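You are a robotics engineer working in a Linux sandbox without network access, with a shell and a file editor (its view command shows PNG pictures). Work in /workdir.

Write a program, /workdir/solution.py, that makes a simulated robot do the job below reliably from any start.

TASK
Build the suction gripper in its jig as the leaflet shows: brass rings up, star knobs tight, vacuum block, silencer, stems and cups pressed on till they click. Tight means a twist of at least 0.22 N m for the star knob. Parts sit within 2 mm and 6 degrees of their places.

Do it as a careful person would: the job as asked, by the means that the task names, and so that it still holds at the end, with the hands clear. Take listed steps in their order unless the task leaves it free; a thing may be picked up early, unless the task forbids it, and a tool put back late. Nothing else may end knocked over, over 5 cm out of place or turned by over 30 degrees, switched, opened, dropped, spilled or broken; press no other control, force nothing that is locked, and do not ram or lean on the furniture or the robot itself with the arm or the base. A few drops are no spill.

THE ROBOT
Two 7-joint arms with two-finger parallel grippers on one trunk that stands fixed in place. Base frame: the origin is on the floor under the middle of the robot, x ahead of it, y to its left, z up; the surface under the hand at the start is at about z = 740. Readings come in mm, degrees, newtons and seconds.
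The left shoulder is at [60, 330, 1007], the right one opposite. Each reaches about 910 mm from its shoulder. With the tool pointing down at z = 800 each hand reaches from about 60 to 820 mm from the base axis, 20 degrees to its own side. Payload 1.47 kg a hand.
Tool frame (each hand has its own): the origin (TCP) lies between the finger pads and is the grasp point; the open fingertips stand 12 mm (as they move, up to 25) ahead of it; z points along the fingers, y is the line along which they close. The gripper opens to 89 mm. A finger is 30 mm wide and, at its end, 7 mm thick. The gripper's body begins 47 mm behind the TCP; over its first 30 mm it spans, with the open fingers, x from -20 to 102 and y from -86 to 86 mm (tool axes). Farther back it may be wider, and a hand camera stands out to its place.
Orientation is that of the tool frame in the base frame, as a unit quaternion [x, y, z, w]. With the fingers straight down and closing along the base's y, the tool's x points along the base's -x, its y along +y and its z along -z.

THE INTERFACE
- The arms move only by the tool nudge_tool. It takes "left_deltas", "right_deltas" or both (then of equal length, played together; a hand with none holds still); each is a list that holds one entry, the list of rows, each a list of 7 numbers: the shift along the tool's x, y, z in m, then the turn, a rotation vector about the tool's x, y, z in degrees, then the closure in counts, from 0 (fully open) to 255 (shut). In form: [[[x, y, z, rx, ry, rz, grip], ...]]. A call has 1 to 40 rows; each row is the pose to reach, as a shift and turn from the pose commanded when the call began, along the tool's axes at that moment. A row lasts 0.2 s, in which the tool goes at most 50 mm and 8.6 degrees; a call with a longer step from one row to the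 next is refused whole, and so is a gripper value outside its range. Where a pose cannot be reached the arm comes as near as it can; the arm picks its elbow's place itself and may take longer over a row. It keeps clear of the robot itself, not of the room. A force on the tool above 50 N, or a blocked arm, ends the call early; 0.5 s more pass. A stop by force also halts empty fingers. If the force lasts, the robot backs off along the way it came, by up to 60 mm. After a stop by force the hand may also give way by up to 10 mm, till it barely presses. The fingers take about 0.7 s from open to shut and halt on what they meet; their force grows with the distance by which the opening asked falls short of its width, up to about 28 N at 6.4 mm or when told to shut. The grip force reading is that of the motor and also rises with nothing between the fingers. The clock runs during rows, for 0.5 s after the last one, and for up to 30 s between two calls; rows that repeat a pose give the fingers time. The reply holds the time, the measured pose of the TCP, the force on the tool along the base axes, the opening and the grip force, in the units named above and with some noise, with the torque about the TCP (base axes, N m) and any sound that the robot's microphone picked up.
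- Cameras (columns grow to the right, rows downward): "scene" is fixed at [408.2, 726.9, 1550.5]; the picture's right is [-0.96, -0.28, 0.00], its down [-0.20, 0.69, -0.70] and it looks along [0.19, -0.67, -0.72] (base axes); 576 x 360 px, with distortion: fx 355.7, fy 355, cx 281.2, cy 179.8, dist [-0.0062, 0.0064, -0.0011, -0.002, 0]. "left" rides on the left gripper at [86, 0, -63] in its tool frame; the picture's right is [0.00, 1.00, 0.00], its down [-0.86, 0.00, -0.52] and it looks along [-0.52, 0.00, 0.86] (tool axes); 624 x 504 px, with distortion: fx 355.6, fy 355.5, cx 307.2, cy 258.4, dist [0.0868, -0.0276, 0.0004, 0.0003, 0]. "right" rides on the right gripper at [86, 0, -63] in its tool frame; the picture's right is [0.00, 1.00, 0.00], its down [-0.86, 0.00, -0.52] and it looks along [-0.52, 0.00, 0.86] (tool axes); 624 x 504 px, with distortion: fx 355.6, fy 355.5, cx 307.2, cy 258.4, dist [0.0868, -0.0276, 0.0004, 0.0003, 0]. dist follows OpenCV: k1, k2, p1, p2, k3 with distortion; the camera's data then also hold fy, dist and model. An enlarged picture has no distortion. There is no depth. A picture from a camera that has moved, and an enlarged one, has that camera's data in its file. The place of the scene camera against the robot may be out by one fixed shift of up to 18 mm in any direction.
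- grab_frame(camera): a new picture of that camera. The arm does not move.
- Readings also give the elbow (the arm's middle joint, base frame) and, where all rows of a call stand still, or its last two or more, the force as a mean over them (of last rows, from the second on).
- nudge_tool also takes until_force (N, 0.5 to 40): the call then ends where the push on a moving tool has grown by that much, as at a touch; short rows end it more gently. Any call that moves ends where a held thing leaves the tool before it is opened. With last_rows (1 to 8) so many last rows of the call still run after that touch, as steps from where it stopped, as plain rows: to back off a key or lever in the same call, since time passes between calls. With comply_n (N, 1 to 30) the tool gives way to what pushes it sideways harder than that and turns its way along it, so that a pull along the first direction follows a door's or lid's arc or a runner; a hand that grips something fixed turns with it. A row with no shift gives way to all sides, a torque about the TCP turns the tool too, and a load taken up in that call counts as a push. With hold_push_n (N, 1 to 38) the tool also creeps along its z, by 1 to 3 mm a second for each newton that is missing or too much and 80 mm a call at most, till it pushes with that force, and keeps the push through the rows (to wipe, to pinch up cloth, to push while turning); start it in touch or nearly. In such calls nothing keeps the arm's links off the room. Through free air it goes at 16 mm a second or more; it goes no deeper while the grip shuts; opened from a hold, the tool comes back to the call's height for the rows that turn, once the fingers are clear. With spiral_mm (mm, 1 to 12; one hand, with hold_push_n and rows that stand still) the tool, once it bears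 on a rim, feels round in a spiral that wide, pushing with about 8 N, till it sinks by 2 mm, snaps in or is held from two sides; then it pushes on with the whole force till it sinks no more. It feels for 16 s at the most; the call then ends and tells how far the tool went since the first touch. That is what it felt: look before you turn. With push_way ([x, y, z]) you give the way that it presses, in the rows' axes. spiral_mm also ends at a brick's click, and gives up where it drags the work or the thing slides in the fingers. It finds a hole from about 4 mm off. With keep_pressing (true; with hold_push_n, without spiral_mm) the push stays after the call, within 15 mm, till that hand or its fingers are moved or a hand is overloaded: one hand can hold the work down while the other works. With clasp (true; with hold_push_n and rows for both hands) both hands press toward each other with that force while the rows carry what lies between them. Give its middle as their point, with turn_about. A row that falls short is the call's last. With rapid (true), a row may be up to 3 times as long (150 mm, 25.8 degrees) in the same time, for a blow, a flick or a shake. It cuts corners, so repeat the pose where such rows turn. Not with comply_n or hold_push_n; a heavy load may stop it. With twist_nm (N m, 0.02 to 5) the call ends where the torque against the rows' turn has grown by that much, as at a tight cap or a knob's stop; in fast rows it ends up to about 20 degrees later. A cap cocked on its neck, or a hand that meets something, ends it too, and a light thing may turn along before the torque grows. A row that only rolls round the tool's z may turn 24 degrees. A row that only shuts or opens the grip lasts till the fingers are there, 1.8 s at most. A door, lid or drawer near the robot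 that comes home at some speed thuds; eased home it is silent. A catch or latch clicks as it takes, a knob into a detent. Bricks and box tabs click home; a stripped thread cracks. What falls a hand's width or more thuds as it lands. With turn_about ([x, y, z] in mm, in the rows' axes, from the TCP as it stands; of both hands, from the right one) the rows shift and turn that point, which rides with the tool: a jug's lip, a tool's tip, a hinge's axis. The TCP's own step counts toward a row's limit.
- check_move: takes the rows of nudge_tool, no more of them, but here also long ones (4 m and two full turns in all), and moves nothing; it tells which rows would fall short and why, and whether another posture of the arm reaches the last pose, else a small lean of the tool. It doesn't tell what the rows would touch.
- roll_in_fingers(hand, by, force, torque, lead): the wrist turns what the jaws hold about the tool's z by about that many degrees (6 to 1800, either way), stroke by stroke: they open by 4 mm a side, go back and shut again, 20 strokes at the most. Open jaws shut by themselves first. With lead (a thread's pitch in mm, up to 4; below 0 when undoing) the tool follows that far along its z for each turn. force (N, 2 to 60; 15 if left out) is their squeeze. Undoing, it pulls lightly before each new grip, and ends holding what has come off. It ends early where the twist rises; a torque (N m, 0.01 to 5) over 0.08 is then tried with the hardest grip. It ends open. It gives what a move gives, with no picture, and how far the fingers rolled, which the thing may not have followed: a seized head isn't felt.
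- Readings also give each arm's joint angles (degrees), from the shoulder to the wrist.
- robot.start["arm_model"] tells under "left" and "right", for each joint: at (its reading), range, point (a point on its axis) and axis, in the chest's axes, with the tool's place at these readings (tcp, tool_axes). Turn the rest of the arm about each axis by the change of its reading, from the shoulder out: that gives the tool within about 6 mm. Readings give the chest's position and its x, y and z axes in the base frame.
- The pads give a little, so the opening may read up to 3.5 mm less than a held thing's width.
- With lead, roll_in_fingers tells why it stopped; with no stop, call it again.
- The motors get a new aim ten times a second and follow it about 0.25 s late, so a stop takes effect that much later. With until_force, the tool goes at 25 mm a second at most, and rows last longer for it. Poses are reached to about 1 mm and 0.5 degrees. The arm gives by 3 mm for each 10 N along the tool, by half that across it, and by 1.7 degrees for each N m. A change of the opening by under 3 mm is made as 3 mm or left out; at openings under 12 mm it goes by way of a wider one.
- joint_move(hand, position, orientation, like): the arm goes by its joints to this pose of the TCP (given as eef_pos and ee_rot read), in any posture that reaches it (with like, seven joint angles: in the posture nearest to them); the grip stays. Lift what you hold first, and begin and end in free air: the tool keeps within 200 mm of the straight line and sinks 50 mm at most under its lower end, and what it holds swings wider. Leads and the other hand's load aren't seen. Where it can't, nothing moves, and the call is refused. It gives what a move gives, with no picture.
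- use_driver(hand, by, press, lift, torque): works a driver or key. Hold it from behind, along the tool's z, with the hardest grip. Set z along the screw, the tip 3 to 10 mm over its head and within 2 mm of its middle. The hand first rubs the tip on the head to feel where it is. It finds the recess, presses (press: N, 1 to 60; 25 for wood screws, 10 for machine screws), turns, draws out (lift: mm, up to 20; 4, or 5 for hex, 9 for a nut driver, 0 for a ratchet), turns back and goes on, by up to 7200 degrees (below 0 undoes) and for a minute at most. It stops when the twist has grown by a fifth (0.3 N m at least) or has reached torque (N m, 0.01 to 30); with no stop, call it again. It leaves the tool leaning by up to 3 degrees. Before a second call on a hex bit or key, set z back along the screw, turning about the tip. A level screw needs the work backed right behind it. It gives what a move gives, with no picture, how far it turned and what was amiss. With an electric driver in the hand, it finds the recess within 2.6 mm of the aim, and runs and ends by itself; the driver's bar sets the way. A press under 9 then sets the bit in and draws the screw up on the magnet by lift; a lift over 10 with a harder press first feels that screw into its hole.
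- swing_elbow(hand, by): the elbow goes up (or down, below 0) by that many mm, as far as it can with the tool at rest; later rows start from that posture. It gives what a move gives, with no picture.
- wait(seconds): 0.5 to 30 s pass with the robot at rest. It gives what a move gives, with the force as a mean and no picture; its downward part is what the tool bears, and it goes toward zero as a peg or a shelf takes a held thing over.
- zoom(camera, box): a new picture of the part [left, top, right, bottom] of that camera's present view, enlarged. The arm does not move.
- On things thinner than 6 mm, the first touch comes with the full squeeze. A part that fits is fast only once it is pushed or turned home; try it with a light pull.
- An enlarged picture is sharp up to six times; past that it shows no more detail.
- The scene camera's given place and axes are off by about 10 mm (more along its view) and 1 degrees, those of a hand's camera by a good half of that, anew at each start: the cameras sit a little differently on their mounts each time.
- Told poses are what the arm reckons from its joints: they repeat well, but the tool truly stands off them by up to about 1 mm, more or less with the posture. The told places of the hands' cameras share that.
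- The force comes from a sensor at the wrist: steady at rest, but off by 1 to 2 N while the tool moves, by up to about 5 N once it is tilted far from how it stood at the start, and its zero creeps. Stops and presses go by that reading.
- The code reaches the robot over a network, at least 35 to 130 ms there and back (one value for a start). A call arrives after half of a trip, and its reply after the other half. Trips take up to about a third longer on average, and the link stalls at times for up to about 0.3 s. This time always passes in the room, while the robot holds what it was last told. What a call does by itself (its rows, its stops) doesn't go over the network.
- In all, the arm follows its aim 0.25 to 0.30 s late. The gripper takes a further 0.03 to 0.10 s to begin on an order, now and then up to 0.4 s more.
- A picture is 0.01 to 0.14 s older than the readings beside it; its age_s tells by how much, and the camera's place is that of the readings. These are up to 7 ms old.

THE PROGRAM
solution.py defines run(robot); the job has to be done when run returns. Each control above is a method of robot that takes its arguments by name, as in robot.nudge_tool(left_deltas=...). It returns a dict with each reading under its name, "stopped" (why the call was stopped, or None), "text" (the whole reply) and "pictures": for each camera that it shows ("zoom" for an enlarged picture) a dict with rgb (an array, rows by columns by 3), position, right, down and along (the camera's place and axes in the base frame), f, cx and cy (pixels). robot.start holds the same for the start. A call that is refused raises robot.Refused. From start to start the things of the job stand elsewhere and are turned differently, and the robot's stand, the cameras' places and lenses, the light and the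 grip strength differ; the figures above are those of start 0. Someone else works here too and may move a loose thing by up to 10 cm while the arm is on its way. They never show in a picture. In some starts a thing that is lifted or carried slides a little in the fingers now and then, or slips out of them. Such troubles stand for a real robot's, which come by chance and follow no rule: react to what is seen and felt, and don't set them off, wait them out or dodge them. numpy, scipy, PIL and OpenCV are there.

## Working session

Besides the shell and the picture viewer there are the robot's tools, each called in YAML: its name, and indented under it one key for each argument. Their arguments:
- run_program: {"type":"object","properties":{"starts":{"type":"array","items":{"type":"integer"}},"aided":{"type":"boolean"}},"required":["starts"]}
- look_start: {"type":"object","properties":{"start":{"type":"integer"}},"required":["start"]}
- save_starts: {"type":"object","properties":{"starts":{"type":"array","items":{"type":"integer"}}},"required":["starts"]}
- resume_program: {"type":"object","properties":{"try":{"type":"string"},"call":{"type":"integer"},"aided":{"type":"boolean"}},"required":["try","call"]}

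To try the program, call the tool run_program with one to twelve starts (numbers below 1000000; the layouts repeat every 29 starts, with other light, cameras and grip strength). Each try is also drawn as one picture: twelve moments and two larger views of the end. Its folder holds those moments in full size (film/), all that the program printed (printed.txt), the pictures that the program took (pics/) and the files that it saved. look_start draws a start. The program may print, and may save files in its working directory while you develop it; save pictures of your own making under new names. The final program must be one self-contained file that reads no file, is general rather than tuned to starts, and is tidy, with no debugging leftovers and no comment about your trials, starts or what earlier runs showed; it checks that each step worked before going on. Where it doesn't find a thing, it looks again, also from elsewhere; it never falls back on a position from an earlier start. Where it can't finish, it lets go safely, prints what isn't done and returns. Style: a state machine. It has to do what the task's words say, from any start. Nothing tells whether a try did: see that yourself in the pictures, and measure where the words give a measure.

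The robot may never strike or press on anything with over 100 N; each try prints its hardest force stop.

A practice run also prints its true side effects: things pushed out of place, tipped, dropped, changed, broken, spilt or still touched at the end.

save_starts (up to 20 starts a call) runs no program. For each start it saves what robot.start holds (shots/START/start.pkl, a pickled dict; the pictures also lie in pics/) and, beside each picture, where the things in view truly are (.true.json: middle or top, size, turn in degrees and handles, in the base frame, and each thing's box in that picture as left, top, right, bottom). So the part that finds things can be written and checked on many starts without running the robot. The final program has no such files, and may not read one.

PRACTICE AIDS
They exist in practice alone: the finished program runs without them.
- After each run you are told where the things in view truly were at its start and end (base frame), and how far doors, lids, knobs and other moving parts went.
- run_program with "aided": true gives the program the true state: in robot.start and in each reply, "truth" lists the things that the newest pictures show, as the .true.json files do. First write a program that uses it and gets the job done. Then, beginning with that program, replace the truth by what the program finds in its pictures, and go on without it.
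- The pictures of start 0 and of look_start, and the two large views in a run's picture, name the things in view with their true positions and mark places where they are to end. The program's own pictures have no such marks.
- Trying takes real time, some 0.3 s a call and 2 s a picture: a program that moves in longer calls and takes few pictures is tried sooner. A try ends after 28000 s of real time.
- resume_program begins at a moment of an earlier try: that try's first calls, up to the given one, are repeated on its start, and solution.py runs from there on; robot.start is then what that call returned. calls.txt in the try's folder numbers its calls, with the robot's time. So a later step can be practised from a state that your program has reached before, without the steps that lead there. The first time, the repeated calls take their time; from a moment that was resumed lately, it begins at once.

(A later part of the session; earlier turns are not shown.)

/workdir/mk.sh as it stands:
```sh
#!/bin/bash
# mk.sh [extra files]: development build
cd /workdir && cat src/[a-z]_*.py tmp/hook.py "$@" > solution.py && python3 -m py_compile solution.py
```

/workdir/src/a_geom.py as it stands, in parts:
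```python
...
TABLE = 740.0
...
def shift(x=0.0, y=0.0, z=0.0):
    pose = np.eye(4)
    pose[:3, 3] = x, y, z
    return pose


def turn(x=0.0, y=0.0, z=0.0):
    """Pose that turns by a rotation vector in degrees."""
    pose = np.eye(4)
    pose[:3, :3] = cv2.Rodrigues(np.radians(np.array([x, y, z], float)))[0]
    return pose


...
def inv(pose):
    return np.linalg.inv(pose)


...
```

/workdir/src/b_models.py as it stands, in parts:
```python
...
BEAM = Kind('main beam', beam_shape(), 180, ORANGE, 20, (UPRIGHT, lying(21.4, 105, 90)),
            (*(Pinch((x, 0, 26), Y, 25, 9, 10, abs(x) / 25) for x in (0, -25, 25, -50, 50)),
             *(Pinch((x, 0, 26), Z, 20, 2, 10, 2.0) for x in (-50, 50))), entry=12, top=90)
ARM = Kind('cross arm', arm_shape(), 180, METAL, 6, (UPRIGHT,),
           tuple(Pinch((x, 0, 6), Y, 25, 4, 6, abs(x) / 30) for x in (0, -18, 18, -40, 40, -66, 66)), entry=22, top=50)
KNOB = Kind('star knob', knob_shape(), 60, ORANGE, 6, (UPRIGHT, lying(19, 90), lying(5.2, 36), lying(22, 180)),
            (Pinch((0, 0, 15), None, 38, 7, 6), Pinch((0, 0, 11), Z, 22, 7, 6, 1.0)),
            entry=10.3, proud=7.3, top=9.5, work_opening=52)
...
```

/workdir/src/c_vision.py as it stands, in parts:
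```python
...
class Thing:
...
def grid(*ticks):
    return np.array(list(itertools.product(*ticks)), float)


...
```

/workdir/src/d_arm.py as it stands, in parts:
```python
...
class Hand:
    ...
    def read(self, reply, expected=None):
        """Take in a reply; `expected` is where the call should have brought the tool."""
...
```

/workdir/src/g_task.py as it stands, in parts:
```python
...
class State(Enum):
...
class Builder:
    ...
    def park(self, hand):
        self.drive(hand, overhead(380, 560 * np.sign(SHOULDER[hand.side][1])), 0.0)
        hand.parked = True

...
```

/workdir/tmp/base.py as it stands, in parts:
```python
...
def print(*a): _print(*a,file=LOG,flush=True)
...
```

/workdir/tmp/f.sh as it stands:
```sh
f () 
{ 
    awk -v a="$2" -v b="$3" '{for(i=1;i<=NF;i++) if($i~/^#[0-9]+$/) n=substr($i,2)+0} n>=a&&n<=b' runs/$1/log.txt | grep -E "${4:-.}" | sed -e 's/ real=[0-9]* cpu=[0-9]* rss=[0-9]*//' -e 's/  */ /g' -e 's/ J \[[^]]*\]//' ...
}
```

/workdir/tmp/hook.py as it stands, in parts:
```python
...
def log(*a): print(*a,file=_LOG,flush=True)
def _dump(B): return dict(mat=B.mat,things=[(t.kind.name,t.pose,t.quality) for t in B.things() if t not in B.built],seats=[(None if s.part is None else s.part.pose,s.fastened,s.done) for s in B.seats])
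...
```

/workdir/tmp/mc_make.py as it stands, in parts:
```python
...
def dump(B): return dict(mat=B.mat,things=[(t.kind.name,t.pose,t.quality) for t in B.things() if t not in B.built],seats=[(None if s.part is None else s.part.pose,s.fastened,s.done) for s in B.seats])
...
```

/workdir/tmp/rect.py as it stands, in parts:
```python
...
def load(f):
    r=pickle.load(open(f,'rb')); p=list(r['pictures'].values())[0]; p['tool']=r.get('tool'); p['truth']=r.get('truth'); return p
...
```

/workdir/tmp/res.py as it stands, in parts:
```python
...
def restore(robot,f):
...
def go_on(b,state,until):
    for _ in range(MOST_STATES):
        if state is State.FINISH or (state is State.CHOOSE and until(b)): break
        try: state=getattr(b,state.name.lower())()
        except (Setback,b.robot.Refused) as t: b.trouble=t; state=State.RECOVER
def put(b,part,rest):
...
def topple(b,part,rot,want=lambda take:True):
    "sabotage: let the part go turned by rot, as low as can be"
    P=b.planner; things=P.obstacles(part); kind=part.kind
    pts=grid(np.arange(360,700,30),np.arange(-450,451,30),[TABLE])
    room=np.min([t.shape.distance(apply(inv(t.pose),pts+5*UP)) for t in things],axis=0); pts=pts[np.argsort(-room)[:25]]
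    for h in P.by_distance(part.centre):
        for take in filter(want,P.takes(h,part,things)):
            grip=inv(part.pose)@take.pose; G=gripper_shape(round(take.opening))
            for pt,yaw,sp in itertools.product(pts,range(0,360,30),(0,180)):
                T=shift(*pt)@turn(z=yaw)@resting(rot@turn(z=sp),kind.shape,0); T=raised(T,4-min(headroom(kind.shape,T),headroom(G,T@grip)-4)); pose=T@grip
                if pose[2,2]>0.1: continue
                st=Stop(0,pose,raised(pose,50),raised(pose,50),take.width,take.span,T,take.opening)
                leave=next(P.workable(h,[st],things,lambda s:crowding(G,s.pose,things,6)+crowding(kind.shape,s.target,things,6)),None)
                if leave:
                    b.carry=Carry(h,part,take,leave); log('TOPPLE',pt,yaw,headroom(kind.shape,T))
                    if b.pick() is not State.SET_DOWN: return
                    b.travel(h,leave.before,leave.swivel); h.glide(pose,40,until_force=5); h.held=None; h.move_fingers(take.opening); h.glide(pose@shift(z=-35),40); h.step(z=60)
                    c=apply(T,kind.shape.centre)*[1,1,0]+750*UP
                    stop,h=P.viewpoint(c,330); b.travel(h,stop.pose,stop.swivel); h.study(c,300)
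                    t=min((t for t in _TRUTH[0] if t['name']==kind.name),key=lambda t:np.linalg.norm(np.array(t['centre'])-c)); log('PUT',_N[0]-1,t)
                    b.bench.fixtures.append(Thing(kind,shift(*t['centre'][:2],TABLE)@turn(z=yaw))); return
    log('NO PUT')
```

```bash
cd /workdir && cat src/d_arm.py src/e_bench.py; cat dg.sh f.sh sh.sh; ls runs | tail -20; df -h /workdir | tail -1
```

```text
# ------------------------------------------------------------------ arms

SHOULDER = {'left': np.array([60.0, 330.0, 1007.0]), 'right': np.array([60.0, -330.0, 1007.0])}
SPIN = {'left': -1, 'right': 1}
LINKS = np.array([(0, 0, 0), (0, 0, 0), (0, 0, 0), (52.5, 0, 293), (-77.5, 0, 342.5), (0, 0, 0), (-76, 0, 97)])
FLANGE = shift(z=149.8) @ turn(z=180)
JOINT_LOW = np.array([-175, -116, -175, -3, -175, -95, -175])
JOINT_HIGH = np.array([175, 118, 175, 181, 175, 178, 175])
FULL_OPENING = 88.9
STEP_DOWN, STEP_LOAD, SMALL_STEPS, BRACE_FROM = 1.8, 2.0, 16, 12.0


def solve_arm(side, poses, swivel=0.0):
    """Joint angles for tool poses, with the elbow swung outward by `swivel`, and the room left to the limits."""
    poses = np.asarray(poses).reshape(-1, 4, 4)
    shoulder, spin, z = SHOULDER[side], SPIN[side], poses[:, :3, 2]
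    upper, lower = np.linalg.norm(LINKS[3]), np.linalg.norm(LINKS[4])
    base = poses[:, :3, 3] - (LINKS[6, 2] + FLANGE[2, 3]) * z
    wrist = base - 38 * unit(base - shoulder)
    for _ in range(14):
        reach, line, before = np.linalg.norm(wrist - shoulder, axis=1), unit(wrist - shoulder), wrist
        span = np.clip(reach, 60, upper + lower - 0.01)
        above = unit(UP - line * line[:, 2:])
        bend = above * np.cos(np.radians(swivel)) - spin * np.cross(above, line) * np.sin(np.radians(swivel))
        along = (upper ** 2 - lower ** 2 + span ** 2) / (2 * span)
        elbow = shoulder + line * along[:, None] + bend * np.sqrt(np.maximum(upper ** 2 - along ** 2, 0))[:, None]
        axis4, way = np.cross(bend, line), unit(wrist - elbow)
        axis5 = (way * LINKS[4, 2] - np.cross(axis4, way) * LINKS[4, 0]) / lower
        axis6 = unit(np.cross(axis5, z))
        offset = np.cross(axis6, z)
        wrist = base - LINKS[6, 0] * offset
    way = unit(elbow - shoulder)
    axis3 = (way * LINKS[3, 2] - np.cross(axis4, way) * LINKS[3, 0]) / upper
    lean = np.where(dot(axis3, line * [1, 1, 0]) > 0, 1, -1)
    azimuth = np.arctan2(lean * axis3[:, 1], lean * axis3[:, 0])
    axis2 = np.c_[-np.sin(azimuth), np.cos(azimuth), 0 * azimuth]

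    def angle(a, b, axis):
        return np.degrees(np.arctan2(dot(np.cross(a, b), axis), dot(a, b)))

    joints = np.c_[spin * np.degrees(azimuth), angle(UP, axis3, axis2), spin * angle(axis2, axis4, axis3),
                   (angle(axis3, axis5, axis4) + 90) % 360 - 90, spin * angle(axis4, axis6, axis5),
                   angle(axis5, z, axis6), spin * angle(offset, -poses[:, :3, 0], z)]
    room = np.minimum(joints - JOINT_LOW, JOINT_HIGH - joints).min(1)
    room = np.minimum.reduce([room, (648 - reach) / 1.5, (reach - 205) / 2, joints[:, 5] - 5])
    return joints, np.where(np.linalg.norm(wrist - before, axis=1) < 0.5, room, -1)


def arm_frames(side, joints):
    """The tool's pose, the elbow and the wrist at these joint angles."""
    pose, origins = shift(*SHOULDER[side]), []
    for i, (link, angle) in enumerate(zip(LINKS, joints)):
        pose = pose @ shift(*link) @ (turn(y=angle) if i % 2 else turn(z=SPIN[side] * angle))
        origins.append(pose[:3, 3])
    return pose @ FLANGE, origins[3], origins[5]


def pointing(position, way, camera_side):
    """The tool pose with the fingers along `way` and the camera toward `camera_side`."""
    z = unit(way)
    y = unit(np.cross(z, camera_side))
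    pose = shift(*position)
    pose[:3, :3] = np.array([np.cross(y, z), y, z]).T
    return pose


def raised(pose, height):
    return shift(z=height) @ pose


class Setback(Exception):
    """A step did not go as planned."""


class Dropped(Setback):
    """The held part is no longer between the fingers."""


@dataclass
class Held:
    """A part between the fingers, at `offset` in the tool frame."""
    kind: Kind
    offset: np.ndarray
    least_opening: float


class Hand:
    """One arm: its readings, the pose that it was last told to reach, and its camera."""

    def __init__(self, robot, side):
        self.robot, self.side = robot, side
        self.camera = Camera()
        self.bias = np.zeros(3)
        self.closure = 0.0
        self.held = None
        self.parked = False
        self.clicked = False
        self.read(robot.start)
        self.first_view = self.view_of(robot.start['pictures'][side])

    def read(self, reply, expected=None):
        """Take in a reply; `expected` is where the call should have brought the tool."""
        side = self.side
        self.pose = shift(*(np.array(reply[side + '_eef_pos']) + self.bias))
        self.pose[:3, :3] = Rotation.from_quat(reply[side + '_ee_rot']).as_matrix()
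        self.joints = np.array(reply[side + '_joint angles'])
        self.force = np.array(reply[side + '_force'])
        self.opening = reply[side + '_opening']
        self.stopped = reply['stopped'] or ''
        self.text = reply['text']
        self.clicked |= any(line.startswith('heard') and ('snap' in line or 'click' in line) for line in self.text.splitlines())
        miss = None if expected is None or self.stopped else vector(inv(expected) @ self.pose)
        if miss is None or np.linalg.norm(miss) > 2.5:
            self.aim = self.pose.copy()
        else:
            self.aim = expected @ small(0.25 * miss)

    def check_hold(self):
        if self.held and (self.opening < self.held.least_opening or 'left the tool' in self.stopped):
            raise Dropped('a part slipped out of the fingers')

    def follow(self, poses, **options):
        """Run the tool through poses that lie one row apart; says whether it got to the end."""
        for start in range(0, len(poses), 40):
            chunk, back = poses[start:start + 40], inv(self.aim)
            rows = [[*(vector(back @ pose) * [1e-3, 1e-3, 1e-3, 1, 1, 1]).tolist(), self.closure] for pose in chunk]
            self.read(self.robot.nudge_tool(**{self.side + '_deltas': [rows]}, **options), chunk[-1])
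            self.check_hold()
            if self.stopped:
                return False
        return True

    def glide(self, goal, speed=150.0, **options):
        """Move in a straight line, at so many mm a second."""
        way = vector(inv(self.aim) @ goal)
        count = int(max(1, np.ceil(np.linalg.norm(way[:3]) / (0.2 * speed)), np.ceil(np.linalg.norm(way[3:]) / 8)))
        return self.follow([self.aim @ small(way * min(i / count, 1)) for i in range(1, count + 2)], **options)

    def step(self, x=0.0, y=0.0, z=0.0, **options):
        """Shift the tool's aim along the base's axes."""
        return self.glide(shift(x, y, z) @ self.aim, **options)

    def bear_down(self, unloaded, force, travel, brace=np.zeros(2)):
        """Push down in small steps till something clicks or the force or the travel is reached, then unload.

        Under load the arm swings away from its shoulder and leans, so each step draws it back and rights it;
        past BRACE_FROM the tool also pushes sideways, by `brace` for each further newton. An arm that has given
        way by much more than SMALL_STEPS counts as blocked, so the steps that are then missing are made as one.
        """
        def after(step):
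            return shift(*step[:3]) @ about(apply(self.aim, fingertip(self.opening) * Z), turn(*step[3:])) @ self.aim

        self.clicked, start, steps = False, self.pose, []
        back = 0.5 * unit((SHOULDER[self.side] - start[:3, 3])[:2])
        while len(steps) <= SMALL_STEPS:
            load, gone = self.force - unloaded, (self.pose - start)[:3, 3]
            if self.clicked or load[2] >= force or -gone[2] > travel or np.hypot(*gone[:2]) > 4:
                break
            excess = load[:2] + brace * max(load[2] + STEP_LOAD - BRACE_FROM, 0)
            more = [[*np.clip(0.2 * excess, -1.5, 1.5) + back * (load[2] > 1), -STEP_DOWN, *0.5 * vector(start @ inv(self.pose))[3:]]]
            if len(steps) == SMALL_STEPS:
                more = [np.mean(steps[-6:], axis=0)] * min(int(np.ceil((force - load[2]) / STEP_LOAD)), 7)
            steps += more
            if not self.follow([after(k * np.sum(more, axis=0)) for k in (0.6, 1, 1)]):
                break
        loaded = steps[::-1][:max(0, round((self.force - unloaded)[2] / STEP_LOAD))]
        self.follow([after(-way) for way in np.cumsum(loaded, axis=0)])

    def jump(self, goal, joints):
        """Move by the joints, into the given posture."""
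        try:
            reply = self.robot.joint_move(hand=self.side, position=(goal[:3, 3] - self.bias).tolist(), like=joints.tolist(),
                                          orientation=Rotation.from_matrix(goal[:3, :3]).as_quat().tolist())
        except self.robot.Refused:
            return False
        self.read(reply, goal)
        self.check_hold()
        return not self.stopped

    def aim_fingers(self, opening):
        """Set the opening that the next rows ask for."""
        self.closure = float(np.clip(255 * (1 - opening / FULL_OPENING), 0, 255))

    def move_fingers(self, opening):
        self.aim_fingers(opening)
        self.follow([self.aim] * 2)

    def view_of(self, picture):
        view = View(picture, self.camera, self.opening)
        change = view.tool[:3, 3] - self.pose[:3, 3]
        if np.linalg.norm(change) < 4:
            self.bias += change
            self.pose, self.aim = shift(*change) @ self.pose, shift(*change) @ self.aim
        if view.wide:
            self.camera.learn_colour(view.rgb)
        return view

    def look(self):
        return self.view_of(self.robot.grab_frame(camera=self.side)['pictures'][self.side])

    def zoom(self, view, point, size):
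        """An enlarged picture, `size` mm high, of a point that the view shows."""
        local = apply(inv(view.pose), point)
        frame = np.array(view.rgb.shape[1::-1])
        half = np.clip(size / 2 * view.focal[0] / local[2], frame[1] / 12, frame[1] / 2 - 1) * frame / frame[1]
        middle = np.clip(view.pixels(local), half, frame - half)
        box = [int(edge) for edge in (*(middle - half), *(middle + half))]
        return self.view_of(self.robot.zoom(camera=self.side, box=box)['pictures']['zoom'])

    def study(self, point, size):
        """A whole picture and an enlarged one of the point."""
        wide = self.look()
        return [wide, self.zoom(wide, point, size)]


# ------------------------------------------------------------------ the bench

FAINT, LIKELY, CERTAIN = 0.2, 0.45, 0.6
PARTS = {BEAM: 1, KNOB: 2, BLOCK: 1, CUP: 4, ARM: 2, STEM: 4, SILENCER: 1}


@dataclass(eq=False)
class Seat:
    """A place in the finished gripper, in the jig's frame, and the part that has been put there."""
    kind: Kind
    pose: np.ndarray
    parent: object = None
    part: Thing = None
    fastened: bool = False
    done: bool = False
    doubted: bool = False
    tries: int = 0


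def leaflet_steps():
    """The seats in the leaflet's order; the far rings come first, as the hand reaches past the near ones."""
    beam = Seat(BEAM, shift(z=14) @ turn(z=90))
    arms = {s: Seat(ARM, shift(0, 85 * s, 50), beam) for s in SIDES}
    knobs = [Seat(KNOB, shift(0, 85 * s, 62), beam) for s in SIDES]
    block = Seat(BLOCK, shift(z=50) @ turn(z=90), beam)
    stems = [Seat(STEM, shift(x, 85 * s, 50.5), arms[s]) for x in (70, -70) for s in SIDES]
    cups = [Seat(CUP, raised(stem.pose, 40.5), stem) for stem in stems]
    return [beam, *arms.values(), *knobs, block, Seat(SILENCER, shift(z=64), block), *stems, *cups]


class Bench:
    """What is known about the things on the bench."""

    def __init__(self):
        self.jig = None
        self.seats = leaflet_steps()
        self.fixtures, self.loose = [], []
        self.mat = None

    @property
    def built(self):
        return [seat.part for seat in self.seats if seat.part]

    @property
    def future(self):
        """The parts as they will stand in the seats that are still empty."""
        return [Thing(seat.kind, self.place_of(seat)) for seat in self.seats if not seat.part]

    def things(self, *without):
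        return [t for t in (*self.built[::-1], self.jig, *self.loose, *self.fixtures) if t and t not in without]

    def place_of(self, seat):
        """Where the seat is, given how the part under it has come to stand."""
        pose = self.jig.pose @ seat.pose
        if seat.parent and seat.parent.part:
            move = seat.parent.part.pose @ inv(self.jig.pose @ seat.parent.pose)
            pose[:2, 3] = apply(move, pose[:3, 3])[:2]
        return pose

    def brace_for(self, seat):
        """The sideways push, for each newton down, that keeps a push beyond the arms' rests from tipping the work."""
        x, height = seat.pose[0, 3], seat.pose[2, 3] + seat.kind.top - 50
        return self.jig.pose[:2, 0] * (np.clip(x, -47, 47) - x) / height

    def missing(self, kind):
        return PARTS[kind] - sum(t.kind is kind for t in self.built + self.loose)

    def holds(self, points):
        """Which points lie over the part of the bench where things can be."""
        return within(points[:, :2], self.mat[0] - (20, 140), self.mat[1] + (170, 140))

    def map_out(self, views):
        """Find the mat, and the things that stand around the jig."""
        cells = []
        for view in views:
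            level = view.level(400, 4.0)
            green = cv2.erode((level.colours & MAT > 0).astype(np.uint8), np.ones((7, 7))) > 0
            cells.append(np.rint(spots(view, level, green, TABLE)[:, :2] / 10))
        self.mat = 10 * np.percentile(np.unique(np.vstack(cells), axis=0), (1.5, 98.5), axis=0) + [[-18], [18]]
        self.fixtures = []
        for kind, middle, extent, turns, grain in ((RACK, (50, -270), (60, 60), 6, 2.0), (BIN, (320, -450), (70, 70), 8, 3.0),
                                                   (LEAFLET, (220, 0), (130, 260), 18, 4.0)):
            yaws = heading(self.jig.pose[:, 0]) + np.arange(-turns, turns + 1, 2)
            thing = sweep_region(kind, views, apply(self.jig.pose, (*middle, 0)), extent, yaws, grain)
            thing.pose = fit([thing], views, (5, 5, 0.01, 0.01, 0.01, 2), 1.5 * grain, self.things()) @ thing.pose
            self.fixtures.append(thing)

    def confirm(self, views, point, reach):
        """Fit the loose parts near the point anew where the pictures show them well; forget those that are gone."""
        for part in [p for p in self.loose if np.linalg.norm(p.centre - point) < reach + p.shape.radius]:
            others = self.things(part)
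            if max(visible_edges(view, part, others)[2] for view in views) > 0.6:
                seen = locate(part, views, others)
                if seen.quality > LIKELY:
                    part.pose, part.quality = seen.pose, seen.quality
                else:
                    self.loose.remove(part)

    def verify(self, view, kinds, hiders=()):
        """Whether the built parts of these kinds still show in their seats; one that does not is reopened, once."""
        for seat in self.seats:
            if seat.done and seat.kind in kinds and not seat.doubted:
                quality, share = judge(seat.part, view, [*hiders, *self.things(seat.part)])
                if share > 0.5 and quality < 0.25:
                    seat.done, seat.doubted = False, True
                    return False
        return True

    def on_plate(self, points):
        return within(apply(inv(self.jig.pose), points)[:, :2], (-61, -129), (61, 129))

    def is_new(self, thing):
        return self.missing(thing.kind) > 0 and not any(overlap(thing, t) for t in self.things())

    def find(self, views):
        """Search the pictures for the parts that lie on the bench in their usual way."""
        for kind in PARTS:
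            tries = self.missing(kind) + (8 if kind is STEM else 4)
            found = search(kind, kind.rests[0], views, self.things(), self.holds, TABLE, tries)
            for thing in sorted(found, key=lambda t: -t.quality):
                if thing.quality > LIKELY and self.is_new(thing):
                    self.loose.append(thing)

    def suspects(self, kind, views, tries):
        """Where the pictures may show a part, however it lies on the bench or on the jig's plate; the likeliest first."""
        found = [thing for rest in kind.rests for allowed, support in ((self.holds, TABLE), (self.on_plate, TABLE + 10))
                 for thing in search(kind, rest, views, self.things(), allowed, support, tries)]
        return sorted((t for t in found if t.quality > FAINT and self.is_new(t)), key=lambda t: -t.quality)
#!/bin/bash
# dg.sh runprefix : one-screen digest of each start
for d in /workdir/runs/$1*; do python3 - $d <<'P'
import sys,re
L=open(sys.argv[1]+'/log.txt').read().split('\n'); ev=[]; sink=[]; bear=[]; last=''; k=''; n=0
for l in L:
    if l.startswith('STATE'): last=l; c=re.search(r'call (\d+)',l).group(1)
    if l.startswith('STATE pick'):
        k=re.search(r'(\w+) [lr] at',l).group(1)
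        if 'SPOT' in l: ev.append(f'T:{k}@{c}')
        if 'least -1.5' in l: ev.append(f'tight:{k}@{c}')
    if l.startswith('SETBACK'): ev.append(f'[{k}@{c} {l[8:].split(chr(39))[1][:40] if chr(39) in l else l[:60]}]'.replace('a part slipped out of the fingers','DROP').replace('the fingers did not close on the part as','EMPTY'))
    if l.startswith(('CRASH','CAPPED')): ev.append(l[:200])
    if 'GONE' in l: ev.append(f'gone@{c}')
    if l.startswith('STATE search'):
        n+=1
        if n>1: ev.append(f'S@{c}')
    if l.startswith('  FOUND {') and not l.startswith('  FOUND {}'): ev.append(re.search(r'\{.*\}',l).group(0).replace("'",''))
    if l.startswith('  SINK'): sink.append(re.search(r'h (\S+)',l).group(1)+' ' if 'True' in l else 'X')
    if l.startswith('  BEAR'): bear.append(('s' if 'limit 8' in l else '')+l.split()[4]+('' if 'True' in l else '!'))
    if 'thud' in l or 'crack' in l: ev.append('heard:'+('thud' if 'thud' in l else 'crack'))
    if 'force on the tool' in l and '50' in l.split('force on the tool')[1][:30]: ev.append(f'FORCE@{c}')
print(sys.argv[1].split('/')[-1],last[6:64]); print('   ev',' '.join(ev)[:900]); print('   h',''.join(sink),'| N',' '.join(bear))
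P
done
#!/bin/bash
# f.sh run from to [pattern]: log lines between two calls
awk -v a="$2" -v b="$3" '{for(i=1;i<=NF;i++) if($i~/^#[0-9]+$/) n=substr($i,2)+0} /^STATE/{n=$5+0} n>=a&&n<=b' /workdir/runs/$1/log.txt | grep -E "${4:-.}" | sed -e 's/ real=[0-9]* cpu=[0-9]* rss=[0-9]*//' -e 's/  */ /g' -e 's/ J \[[^]]*\]//' -e 's/; the commanded pose is now the measured one//' -e 's/ stopped in row [0-9]* ([a-z]* hand)//' | cut -c1-${W:-190}
#!/bin/bash
grep -E "${2:-^STATE (pick|recover|search)|SETBACK|CONFIRM|HELD|SINK|BEAR|MISFIT|PUT|CRASH}" /workdir/runs/$1/log.txt | sed -e 's/ real=.*rss=[0-9]*//' -e 's/  */ /g' -e 's/suction //g' -e 's/ sw [-0-9]*//g' -e 's/ least 1.0//' | cut -c1-${W:-150}
025_start12
026_start11
026_start12
026_start18
026_start20
026_start21
026_start22
026_start9
027_start12
028_start12
029_start23
029_start24
029_start25
029_start26
029_start27
029_start28
029_start41
030_start24
031_start26
032_start26
/dev/vda        252G  5.6G   76G   7% /
```

```bash
cd /workdir && W=230 ./sh.sh 032_start26 'TOPPLE|PUT|SETBACK|STATE pick|FOUND' ; cat src/b_models.py
```

```text
TOPPLE [360. 450. 740.] 0 32.09972530023413
STATE pick t=49.9 call 0 main beam l at [438. 125. 769.] q 0.69 tilt 0 w 25/37 cost 0.0 -> SPOT [360. 477. 789.] tilt 70 op 37 cost 0.0
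PUT 3 {'name': 'main beam', 'centre': [158.0, 266.0, 17.0], 'size': [230.0, 36.0, 58.0], 'yaw': -62.0, 'tilt': 112, 'foot_top_z': [-11.0, 46.0]}
TOPPLE [690. 450. 740.] 120 4.0
STATE pick t=74.5 call 17 cross arm l at [693. 279. 746.] q 0.90 tilt 45 w 25/37 cost 5.2 -> SPOT [692. 446. 818.] tilt 83 op 37 cost 0.0
PUT 7 {'name': 'cross arm', 'centre': [689.0, 452.0, 814.0], 'size': [25.0, 170.0, 12.0], 'yaw': 30.0, 'tilt': 128, 'foot_top_z': [744.0, 884.0]}
STATE pick t=109.7 call 35 star knob l at [566. 180. 751.] q 0.93 tilt 32 w 38/50 cost 2.0 -> SPOT [543. 191. 759.] tilt 58 op 50 cost 1.3
 FOUND {'main beam': 1, 'cross arm': 1} jig:0.87 knob:0.85 lock:0.77 cup:0.81 cup:0.79 cup:0.82 cup:0.76 arm:0.90 stem:0.77 stem:0.73 stem:0.78 stem:0.71 ncer:0.77 knob:0.69 rack:4.95 bin:1.37 flet:2.33 beam:0.00 arm:0.00
PUT star knob wanted 0.00 got -0.00 q 0.69 truth d [ 19.4 -22.8 -8. ] tilt 0
STATE pick t=271.5 call 132 star knob l at [512. 282. 751.] q 0.85 tilt 32 w 38/50 cost 2.0 -> SPOT [508. 283. 759.] tilt 58 op 50 cost 1.1
 FOUND {'main beam': 1, 'cross arm': 1} jig:0.87 lock:0.72 cup:0.78 cup:0.80 cup:0.84 cup:0.84 arm:0.98 stem:0.76 stem:0.78 stem:0.70 stem:0.67 ncer:0.75 knob:0.78 knob:0.71 rack:4.95 bin:1.37 flet:2.33 beam:0.00 arm:0.00
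PUT star knob wanted 0.00 got -0.00 q 0.71 truth d [ -0.1 -12.4 -8. ] tilt 0
STATE pick t=419.5 call 226 star knob l at [511. 294. 759.] q 0.71 tilt 32 w 38/50 cost 1.6 -> SPOT [513. 292. 774.] tilt 58 op 50 cost 9.0
 FOUND {'main beam': 1, 'cross arm': 1} jig:0.87 lock:0.74 cup:0.78 cup:0.78 cup:0.79 cup:0.86 arm:0.84 stem:0.74 stem:0.76 stem:0.66 stem:0.71 ncer:0.75 knob:0.81 knob:0.82 rack:4.95 bin:1.37 flet:2.33 beam:0.00 arm:0.00
PUT star knob wanted -1.00 got -1.00 q 0.82 truth d [ -1.2 -10.4 -0.2] tilt 0


# ------------------------------------------------------------------ the things, in mm

SIDES = (-1, 1)
METAL = GREY | DARK


def lathe(profile, colour, ribs=(), bores=()):
    """A turned part from its (z, radius) profile."""
    cones = [(0, 0, z0, r0, z1, r1, colour) for (z0, r0), (z1, r1) in zip(profile, profile[1:]) if z1 > z0]
    return Shape(cones=cones, rings=[(0, 0, z, r) for z, r in [*profile, *ribs]], bores=bores, step=1.0, grain=3.0)


def jig_shape():
    boxes = [(-61, 61, -129, 129, 0, 10, METAL), (-20, 20, -25, 25, 10, 14, BLUE)]
    lines = rectangle(-60.8, 60.8, -129, 129, 10) + rectangle(-19.7, 19.7, -25, 25, 26)
    lines += wireframe(-26.9, 26.9, -33.9, 33.9, 10, 26)
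    for s in SIDES:
        y = 85 * s
        boxes += [(19.7 * s, 26.9 * s, -33.9, 33.9, 10, 26, BLUE), (-20, 20, 25 * s, 33.9 * s, 10, 26, BLUE),
                  (-9.9, 9.9, y - 9.9, y + 9.9, 10, 30, BLUE)]
        lines += wireframe(-9.9, 9.9, y - 9.9, y + 9.9, 10, 30)
        for x0, x1 in ((37.1, 46.9), (-37.1, -46.9)):
            boxes.append((x0, x1, y - 18.8, y + 18.8, 10, 49.8, BLUE))
            lines += rectangle(x0, x1, y - 18.8, y + 18.8, 10) + uprights(x0, x1, y - 18.8, y + 18.8, 10, 56)
            lines += [((x, y - 13.3, 49.8), (x, y + 13.3, 49.8)) for x in (x0, x1)]
            for k in SIDES:
                boxes.append((x0, x1, y + 13.3 * k, y + 18.8 * k, 49.8, 56, BLUE))
                lines += [((x0, y + k * side, z), (x1, y + k * side, z)) for side, z in ((18.8, 56), (13.3, 49.8))]
    return Shape(boxes, lines=lines, step=3.0)


def rack_shape():
    boxes = [(-16.5, 16.5, -88, 88, 0, 14, CREAM), (-9, 9, -103, 103, 0, 3, 0)]
    rings = [(0, y, 14, 6.5) for y in (-36, 0, 36, 72)] + [(0, -68, 14, 5)]
    return Shape(boxes, lines=rectangle(-16.5, 16.5, -88, 88, 14), rings=rings, step=3.0)


def bin_shape():
    lines = [((-114, -70, 0), (-114, 70, 0)), ((-120, -61, 80), (-120, 61, 80))]
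    for s in SIDES:
        lines += [((-114, 70 * s, 0), (-118, 75 * s, 125)), ((-118, 75 * s, 125), (-60, 75 * s, 125))]
    return Shape([(-120, 117, -75, 75, 0, 125, YELLOW)], lines=lines, step=5.0, grain=10.0, see_through=True)


def leaflet_shape():
    """The leaflet on its stand; the origin is the middle of its lower edge."""
    def face(y, s):
        return 0.5 * s, y, 0.866 * s

    heights = (0, 6, 14, 24, 40, 60, 85, 115, 150, 190, 230, 265)
    boxes = [(0.577 * z0 - 1, 193, -211, 211, z0, z1, 0) for z0, z1 in zip(heights, heights[1:])]
    lines = [(face(y, 3), face(y, 188)) for y in (-210, -201, 0, 201, 210)]
    lines += [(face(y, 99), face(y, 188)) for y in (-100, 100)]
    lines += [(face(-201, s), face(201, s)) for s in (2, 11, 98, 187)]
    return Shape(boxes, lines=lines, step=8.0, grain=12.0, see_through=True)


def beam_shape():
    bar, foot = (-114.8, 114.8, -12.6, 12.6, 15.7, 35.8), (-24.4, 24.4, -17.9, 17.9, 0, 15.7)
    pegs = [(x * s, r, z) for s in SIDES for x, r, z in ((85, 3.85, 58), (15, 2.9, 42))]
    return Shape([(*bar, METAL), (*foot, ORANGE)], cones=[(x, 0, 35.8, r, z - 1, r, METAL) for x, r, z in pegs],
                 lines=wireframe(*bar) + wireframe(*foot), rings=[(x, 0, z, r - 0.85) for x, r, z in pegs])


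def arm_shape():
    bar = (-85, 85, -12.5, 12.5, 0.3, 11.7)
    rings = [(70 * s, 0, 12, r) for s in SIDES for r in (7.3, 11)] + [(0, 0, 12, 5.3)]
    shape = Shape([(*bar, METAL)], lines=wireframe(*bar), rings=rings, step=1.5)
    ringed = (shape.skin[:, 2] > 11.6) & (np.hypot(np.abs(shape.skin[:, 0]) - 70, shape.skin[:, 1]) < 13)
    shape.colours[ringed] = 0
    brass = np.vstack([circle(70 * s, 0, 12, 9.2, 1.0)[0] for s in SIDES])
    shape.skin, shape.colours = np.vstack([shape.skin, brass]), np.r_[shape.colours, np.full(len(brass), YELLOW | CREAM)]
    return shape


def knob_shape():
    t = np.radians(np.arange(0, 360, 5))
    r = 17.8 + 1.3 * np.cos(6 * t)
    lines = [line for z, inset in ((8.4, 0), (21.3, 0), (22, 0.7))
             for line in loop(np.c_[(r - inset) * np.cos(t), (r - inset) * np.sin(t), z + 0 * t])]
    lobes = [(13.6 * np.cos(a), 13.6 * np.sin(a), 8.4, 5.3, 21.4, 5.3, ORANGE) for a in t[::12]]
    return Shape(cones=[(0, 0, 0, 8.9, 8.4, 8.9, ORANGE)], cores=[(0, 0, 8.4, 16.3, 21.4, 16.3, ORANGE), *lobes],
                 lines=lines, rings=[(0, 0, 21.5, 4.35), (0, 0, 0, 4.7), (0, 0, 0, 8.9)])


def block_shape():
    body = (-24, 24, -12.95, 12.95, 0.15, 23.85)
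    rings = [(0, 0, 23.9, 5), (-15, 0, 0, 4), (15, 0, 0, 4)]
    return Shape([(*body, BLUE), (-30, 30, -4, 4, 10, 18, YELLOW)], lines=wireframe(*body), rings=rings, step=1.2)


@lru_cache(None)
def gripper_shape(opening):
    """Fingers, body, camera and wrist in the tool frame, at a whole number of mm of opening."""
    half, tip = opening / 2, fingertip(opening)
    knuckle = np.interp(opening, (0, 19, 44, 89), (54, 61, 72, 86))
    boxes = [(-24, 24, -51, 51, -100, -42, 0), (-36, 36, -51, 51, -150, -100, 0), (-57, -24, -30, 30, -120, -78, 0),
             (20, 100, -20, 20, -130, -80, 0), (70, 96, -14, 14, -104, -65, 0), (70, 108, -14, 14, -104, -80, 0)]
    for s in SIDES:
        boxes += [(-15, 15, half * s, (half + 7) * s, tip - 13, tip, 0),
                  (-15, 15, half * s, (half + 12) * s, tip - 38, tip - 13, 0),
                  (-17, 17, half * s, (half + 26) * s, tip - 56, tip - 36, 0),
                  (-19, 19, min(half, 25) * s, knuckle * s, -95, tip - 52, 0)]
    return Shape(boxes, cores=[(0, 0, -295, 46, -150, 44, 0)], grain=12.0)


def fingertip(opening):
    """How far the fingertips stand ahead of the TCP."""
    return float(np.interp(opening, (0, 19, 44, 68, 89), (24.5, 25, 23.5, 19, 12)))


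@dataclass
class Pinch:
    """A way to take a part: the pads close on `centre` along `axis` (None: any diameter), `width` apart.

    The fingers go down to `depth` below the centre; the face that they press on reaches `face` above it.
    """
    centre: tuple
    axis: tuple
    width: float
    depth: float
    face: float = 0.0
    cost: float = 0.0


@dataclass(eq=False)
class Kind:
    """A kind of thing, which looks the same every `period` degrees about its z (0: it is round).

    Its middle lies within `key_reach` of something of the colour `key`. `rests` are the ways it can lie,
    the handiest first. It enters its seat by `entry`, and stands `proud` of it until it is fastened;
    for that the fingertips come down to the height `top`, `work_opening` apart.
    """
    name: str
    shape: Shape
    period: float = 360.0
    key: int = 0
    key_reach: float = 0.0
    rests: tuple = ()
    pinches: tuple = ()
    entry: float = 0.0
    proud: float = 0.0
    top: float = 0.0
    work_opening: float = 0.0
    grip_opening: float = 0.0

    @property
    def keyed(self):
        """Whether its turn matters in its seat."""
        return self.period == 180


X, Y, Z = np.eye(3)
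UPRIGHT = np.eye(4)


def lying(height, angle, spin=0.0):
    return shift(z=height) @ turn(y=angle) @ turn(z=spin)


JIG = Kind('jig', jig_shape(), 180, BLUE)
RACK = Kind('rack', rack_shape())
BIN = Kind('bin', bin_shape())
LEAFLET = Kind('leaflet', leaflet_shape())
BEAM = Kind('main beam', beam_shape(), 180, ORANGE, 20, (UPRIGHT, lying(21.4, 105, 90)),
            (*(Pinch((x, 0, 26), Y, 25, 9, 10, abs(x) / 25) for x in (0, -25, 25, -50, 50)),
             *(Pinch((x, 0, 26), Z, 20, 2, 10, 2.0) for x in (-50, 50))), entry=12, top=90)
ARM = Kind('cross arm', arm_shape(), 180, METAL, 6, (UPRIGHT,),
           tuple(Pinch((x, 0, 6), Y, 25, 4, 6, abs(x) / 30) for x in (0, -18, 18, -40, 40, -66, 66)), entry=22, top=50)
KNOB = Kind('star knob', knob_shape(), 60, ORANGE, 6, (UPRIGHT, lying(19, 90), lying(5.2, 36), lying(22, 180)),
            (Pinch((0, 0, 15), None, 38, 7, 6), Pinch((0, 0, 11), Z, 22, 7, 6, 1.0)),
            entry=10.3, proud=7.3, top=9.5, work_opening=52)
BLOCK = Kind('vacuum block', block_shape(), 180, BLUE, 6, (UPRIGHT, lying(13, 90, 90), lying(24, 180)),
             (*(Pinch((x, 0, 12), Y, 26, 8, 10, abs(x) / 20) for x in (0, -12, 12)), Pinch((0, 0, 14), X, 60, 10, 0, 1.5),
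              Pinch((0, 0, 12), Z, 24, 8, 10, 1.0)), entry=6, proud=1, top=24, work_opening=14)
SILENCER = Kind('silencer', lathe([(0, 2.5), (1.5, 4), (10, 4), (10, 8), (36.4, 8), (38, 6.4)], GREY),
                0, GREY, 0, (lying(8, 90), lying(38, 180)),
                (Pinch((0, 0, 27), None, 16, 6.5, 2), Pinch((0, 0, 33), None, 16, 6.5, 2, 0.3),
                 Pinch((0, 0, 17), None, 16, 6.5, 2, 0.3), Pinch((0, 0, 19), Z, 38, 6.5, 0, 1.0)), entry=10, proud=1.5, top=38)
STEM = Kind('cup stem', lathe([(0, 4.8), (1.2, 6), (11.5, 6), (11.5, 9), (17.5, 9), (17.5, 6.8), (36.5, 6.8), (36.5, 8),
                               (40.5, 8), (40.5, 3.5), (47.9, 3.5), (49, 2.4)], 0,
                              ribs=[(z, 6.8) for z in (20.5, 22.5, 26.5, 28.5, 32.5, 34.5)]),
            0, 0, 0, (lying(9.6, 92.4),),
            (Pinch((0, 0, 15), None, 18, 7.5), Pinch((0, 0, 38.5), None, 16, 6.5, 0, 2.0),
             Pinch((0, 0, 24.5), Z, 49, 7, 0, 1.0)), entry=11.5, proud=1.5, top=49)
CUP = Kind('suction cup', lathe([(0, 9), (9, 9), (12, 12.5), (15, 9.7), (22, 14.9)], RED,
                                ribs=[(22, 13.9)], bores=[(0, 0, 15.8, 3.6)]),
           0, RED, 4, (UPRIGHT, lying(8.8, 75), lying(22, 180)),
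           (Pinch((0, 0, 20), None, 30, 10), Pinch((0, 0, 12), None, 30, 9, 0, 1.5)),
           entry=8.5, proud=1.5, top=22, work_opening=10, grip_opening=19)
```

```bash
cd /workdir && cat tmp/dev.py tmp/ed.py; python3 - <<'P'
import pickle,numpy as np
d=pickle.load(open('runs/029_start26/s0042_choose.pkl','rb'))
print(d['bench']['mat'])
for n,p,q in d['bench']['things']: print(n,p[:3,3].round(),round(np.degrees(np.arctan2(p[1,0],p[0,0]))))
P
```

```text
import sys,glob,pickle,json,time,os
from PIL import Image
for _f in sorted(glob.glob('/workdir/src/[a-z]_*.py')):
    exec(compile(open(_f).read(),_f,'exec'))
np.set_printoptions(suppress=True,precision=2,linewidth=200)
def loadview(f,cams):
    r=pickle.load(open(f,'rb')); p=list(r['pictures'].values())[0]
    r.setdefault('side','right'); v=View(p,cams[r['side']],r['tool'][2]); v.r=r; v.name=os.path.basename(f)[:-4]; v.side=r['side']
    if 'dist' in p: v.camera.learn_colour(v.rgb)
    return v
def startviews(s,cams):
    d=pickle.load(open(f'/workdir/shots/{s}/start.pkl','rb')); out=[]
    for c in ('left','right'):
        v=View(d['pictures'][c],cams[c],d[c+'_opening']); v.camera.learn_colour(v.rgb); v.side=c; v.name='start'+c; out.append(v)
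    return out
def draw(v,things,sc=1,im=None):
    im=cv2.resize(v.rgb if im is None else im,None,fx=sc,fy=sc,interpolation=cv2.INTER_LINEAR)
    for t in things:
        P,Tn,_=visible_edges(v,t,[o for o in things if o is not t])
        if len(P)<3: continue
        M=inv(v.pose)@t.pose
        tol=max(1.0, 0.5*v.focal[0]/np.linalg.norm(apply(M,t.shape.centre)))
        _,_,off,w=match_edges(v,M,P,Tn,tol)
        for (a,b),o,k in zip((v.pixels(apply(M,P))+.5)*sc-.5,off,w):
            im[int(round(b)),int(round(a))]=(0,255,0) if abs(o)<tol and k>0 else (255,0,255)
    return im
PAL={MAT:(0,110,0),DARK:(40,40,90),GREY:(170,170,170),CREAM:(255,255,180),YELLOW:(255,255,0),ORANGE:(255,130,0),RED:(255,0,0),BLUE:(0,80,255)}
def classes(v,dist=400):
    L=v.level(dist,1.2); im=np.zeros((*L.colours.shape,3),np.uint8)
    for b,c in PAL.items(): im[(L.colours&b)>0]=c
    im[~L.valid]=(90,0,90); return im
def save(ims,cols,f='/workdir/tmp/m.png',sc=1):
    H=max(i.shape[0] for i in ims);W=max(i.shape[1] for i in ims)
    o=np.zeros((H*((len(ims)+cols-1)//cols),W*cols,3),np.uint8)
    for k,i in enumerate(ims): o[k//cols*H:k//cols*H+i.shape[0],k%cols*W:k%cols*W+i.shape[1]]=i
    if sc!=1: o=cv2.resize(o,None,fx=sc,fy=sc,interpolation=cv2.INTER_AREA)
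    Image.fromarray(o).save(f)
def truth(s):
    T={}
    for c in ('scene','left','right'):
        for t in json.load(open(f'/workdir/shots/{s}/pics/000_{c}.true.json'))['things']: T[(t['name'],tuple(t['centre']))]=t
    return list(T.values())
def loadv(f,cams):
    r=pickle.load(open(f,'rb')); p=dict(r['pic']); p['rgb']=cv2.imdecode(r['enc'],1)
    v=View(p,cams[r['side']],r['opening']); v.r=r; v.name=os.path.basename(f)[:-4]; v.side=r['side']
    if 'dist' in p: v.camera.learn_colour(v.rgb)
    return v
def loadrun(d,idx=None):
    cams={'left':Camera(),'right':Camera()}
    fs=sorted(glob.glob(d+'/v*.pkl'))
    if idx is not None: fs=[fs[i] for i in idx]
    return cams,[loadv(f,cams) for f in fs]
def survey(s):
    cams,V=loadrun(f'/workdir/runs/015_start{s}')
    c=pickle.load(open(f'/workdir/tmp/cal{s}.pkl','rb'))
    for k in c: cams[k].correction=c[k][0]
    return cams,V,Thing(JIG,c['right'][1])
def survey2(s,run='016'):
    cams,V=loadrun(f'/workdir/runs/{run}_start{s}',range(28)); f=f'/workdir/tmp/cal{run}_{s}.pkl'
    if not os.path.exists(f):
        anyw=lambda P:(P[:,0]>200)&(P[:,0]<1000)&(abs(P[:,1])<700)
        jig=max((t for v in V[:2] for t in search(JIG,UPRIGHT,[v],[],anyw,tries=2)),key=lambda t:t.quality); out={}
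        for side,vs in (('right',V[2:7]),('left',V[15:20])):
            j=calibrate(cams[side],vs,jig); out[side]=(cams[side].correction,j.pose)
        pickle.dump(out,open(f,'wb'))
    c=pickle.load(open(f,'rb'))
    for k in c: cams[k].correction=c[k][0]
    return cams,V,Thing(JIG,c['right'][1])
KINDS={k.name:k for k in (JIG,RACK,BIN,LEAFLET,*PARTS)}
def lv(run,i):
    "one saved view with its camera state"
    f=f'/workdir/runs/{run}/v{i:03d}.pkl'; r=pickle.load(open(f,'rb')); c=Camera(); c.correction=r['corr']; c.mat=r['mat']
    p=dict(r['pic']); p['rgb']=cv2.imdecode(r['enc'],1); v=View(p,c,r['opening']); v.r=r; v.side=r['side']; v.name=f'{run}/{i}'
    return v
def benchof(d):
    B=Bench(); B.mat=d['mat']
    for n,p,q in d['things']:
        t=Thing(KINDS[n],p.copy(),q)
        if t.kind is JIG: B.jig=t
        elif t.kind in PARTS: B.loose.append(t)
        else: B.fixtures.append(t)
    for s,(p,f,dn) in zip(B.seats,d['seats']):
        s.part=None if p is None else Thing(s.kind,p.copy()); s.fastened,s.done=f,dn
    return B
def heldof(v):
    h=v.r['held']
    return [] if not h else [Thing(KINDS[h[0]],v.tool@h[1])]
def crop(v,things,target,size,out=620,dots=True):
    "magnified crop round a point, with the things' edges"
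    c=v.pixels(apply(inv(v.pose),target)); d=np.linalg.norm(v.eye-target); h=size/2*v.focal[0]/d; sc=out/(2*h)
    M=np.array([[sc,0,out/2-sc*c[0]],[0,sc,out/2-sc*c[1]]])
    im=cv2.warpAffine(v.rgb,M,(out,out),flags=cv2.INTER_CUBIC); im=(255*(im/255.)**0.7).astype(np.uint8)
    for t in things if dots else []:
        P,Tn,_=visible_edges(v,t,[o for o in things if o is not t])
        for a,b in v.pixels(apply(inv(v.pose)@t.pose,P))@M[:,:2].T+M[:,2]:
            cv2.circle(im,(int(round(a)),int(round(b))),1,(0,255,0),-1)
    return im
def sub(f,a,b,n=1):
    f='/workdir/src/'+f; s=open(f).read(); assert s.count(a)>=1,(f,a); open(f,'w').write(s.replace(a,b) if n==0 else s.replace(a,b,n))
def between(f,a,b,new):
    f='/workdir/src/'+f; s=open(f).read(); i=s.index(a); j=s.index(b,i) if b else len(s); open(f,'w').write(s[:i]+new+s[j:])
A,M,V,D,B,P,G='a_geom.py b_models.py c_vision.py d_arm.py e_bench.py f_plan.py g_task.py'.split()
[[ 332.85 -548.  ]
 [ 748.    448.  ]]
jig [570. -50. 740.] 0
main beam [438. 125. 740.] 59
star knob [566. 180. 740.] 20
star knob [511. 281. 740.] 20
vacuum block [ 734. -302.  740.] 60
suction cup [ 426. -365.  740.] 0
suction cup [397. -74. 740.] 0
suction cup [ 371. -297.  740.] 0
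suction cup [ 529. -331.  740.] 0
cross arm [693. 279. 740.] 134
cross arm [669. 116. 740.] 131
cup stem [693. -17. 750.] 128
cup stem [ 727. -215.  750.] -3
cup stem [ 559. -375.  750.] 118
cup stem [ 596. -259.  750.] 75
silencer [ 734. -479.  748.] 7
rack [ 621. -320.  740.] 0
bin [ 892. -499.  740.] 2
leaflet [803.  28. 740.] 5
```

```bash
cd /workdir && python3 - <<'P'
s=open('tmp/res.py').read()
s=s.replace("pts=grid(np.arange(360,700,30),np.arange(-450,451,30),[TABLE])","pts=grid(np.arange(480,660,30),np.arange(-450,451,30),[TABLE])")
s=s.replace("b.bench.fixtures.append(Thing(kind,shift(*t['centre'][:2],TABLE)@turn(z=yaw))); return","b.bench.fixtures.append(Thing(kind,shift(*t['centre'][:2],TABLE)@turn(z=t['yaw']))); return")
open('tmp/res.py','w').write(s)
P
cat > tmp/x1.py <<'P'
def run(robot):
    b=restore(robot,'/workdir/runs/029_start26/s0042_choose.pkl'); L=b.bench.loose
    knobs=[t for t in L if t.kind is KNOB]; arms=[t for t in L if t.kind is ARM]; beam=[t for t in L if t.kind is BEAM][0]
    put(b,knobs[0],1); t=put(b,knobs[1],1)
    if t: put(b,t,3)
    topple(b,beam,turn(x=70))
    def want(t):
        g=inv(t.target)@t.pose; return abs(g[0,3])>50 and g[0,2]*np.sign(g[0,3])<-.6
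    topple(b,arms[0],turn(y=128),want)
    for h in b.hands: b.park(h)
    b.bench.fixtures=b.bench.fixtures[:3]
    log('SABOTAGE END',_CALLS[0])
    _pk.dump(dict(bench=_dump(b.bench),cams={h.side:(h.camera.correction,h.camera.mat,h.bias,h.parked) for h in b.hands}),open('end.pkl','wb'))
    go_on(b,State.SEARCH,lambda b:all(s.done for s in b.bench.seats[:5]))
P
./mk.sh tmp/res.py tmp/x1.py
```

```text
(no output)
```

resume_program:
  try: "029_start26"
  call: 42
  aided: true

```text
start 26: the program ran to its end; ended at 918 s after 303 calls; force stops 0; side effects: none; picture: runs/033_start26/film.png
truly, at the start (base frame, mm): main beam middle [438.0, 126.0, 769.0], turned -121.0 degrees; cross arm middle [669.0, 117.0, 746.0], turned -139.0 degrees; cross arm middle [693.0, 279.0, 746.0], turned -136.0 degrees; cup stem middle [708.0, -35.0, 749.0], turned -51.0 degrees; suction cup middle [371.0, -295.0, 751.0], turned -144.0 degrees; cup stem middle [703.0, -213.0, 749.0], turned 177.0 degrees; suction cup middle [426.0, -364.0, 751.0], turned 158.0 degrees; star knob middle [566.0, 181.0, 751.0], turned -10.0 degrees; cup stem middle [589.0, -282.0, 749.0], turned -28.0 degrees; suction cup middle [529.0, -330.0, 751.0], turned 22.0 degrees; cup stem middle [571.0, -396.0, 749.0], turned -63.0 degrees; suction cup middle [396.0, -73.0, 751.0], turned 33.0 degrees; star knob middle [511.0, 282.0, 751.0], turned 170.0 degrees; vacuum block middle [734.0, -301.0, 752.0], turned -120.0 degrees; silencer middle [715.0, -481.0, 748.0], turned 8.0 degrees
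truly, at the end (base frame, mm): main beam middle [570.0, -50.0, 783.0], turned -90.0 degrees; cross arm middle [570.0, -135.0, 796.0], turned -89.0 degrees; cross arm middle [570.0, 35.0, 796.0], turned -90.0 degrees; cup stem middle [708.0, -35.0, 749.0], turned -51.0 degrees; suction cup middle [371.0, -295.0, 751.0], turned -144.0 degrees; cup stem middle [703.0, -213.0, 749.0], turned 177.0 degrees; suction cup middle [426.0, -364.0, 751.0], turned 158.0 degrees; star knob middle [570.0, -135.0, 813.0], turned -66.0 degrees; cup stem middle [589.0, -282.0, 749.0], turned -28.0 degrees; suction cup middle [529.0, -330.0, 751.0], turned 22.0 degrees; cup stem middle [571.0, -396.0, 749.0], turned -63.0 degrees; suction cup middle [396.0, -73.0, 751.0], turned 33.0 degrees; star knob middle [570.0, 35.0, 813.0], turned -133.0 degrees; vacuum block middle [734.0, -301.0, 752.0], turned -120.0 degrees; silencer middle [715.0, -481.0, 748.0], turned 8.0 degrees; gripper leaflet middle [907.0, 38.0, 873.0], turned -85.0 degrees
```

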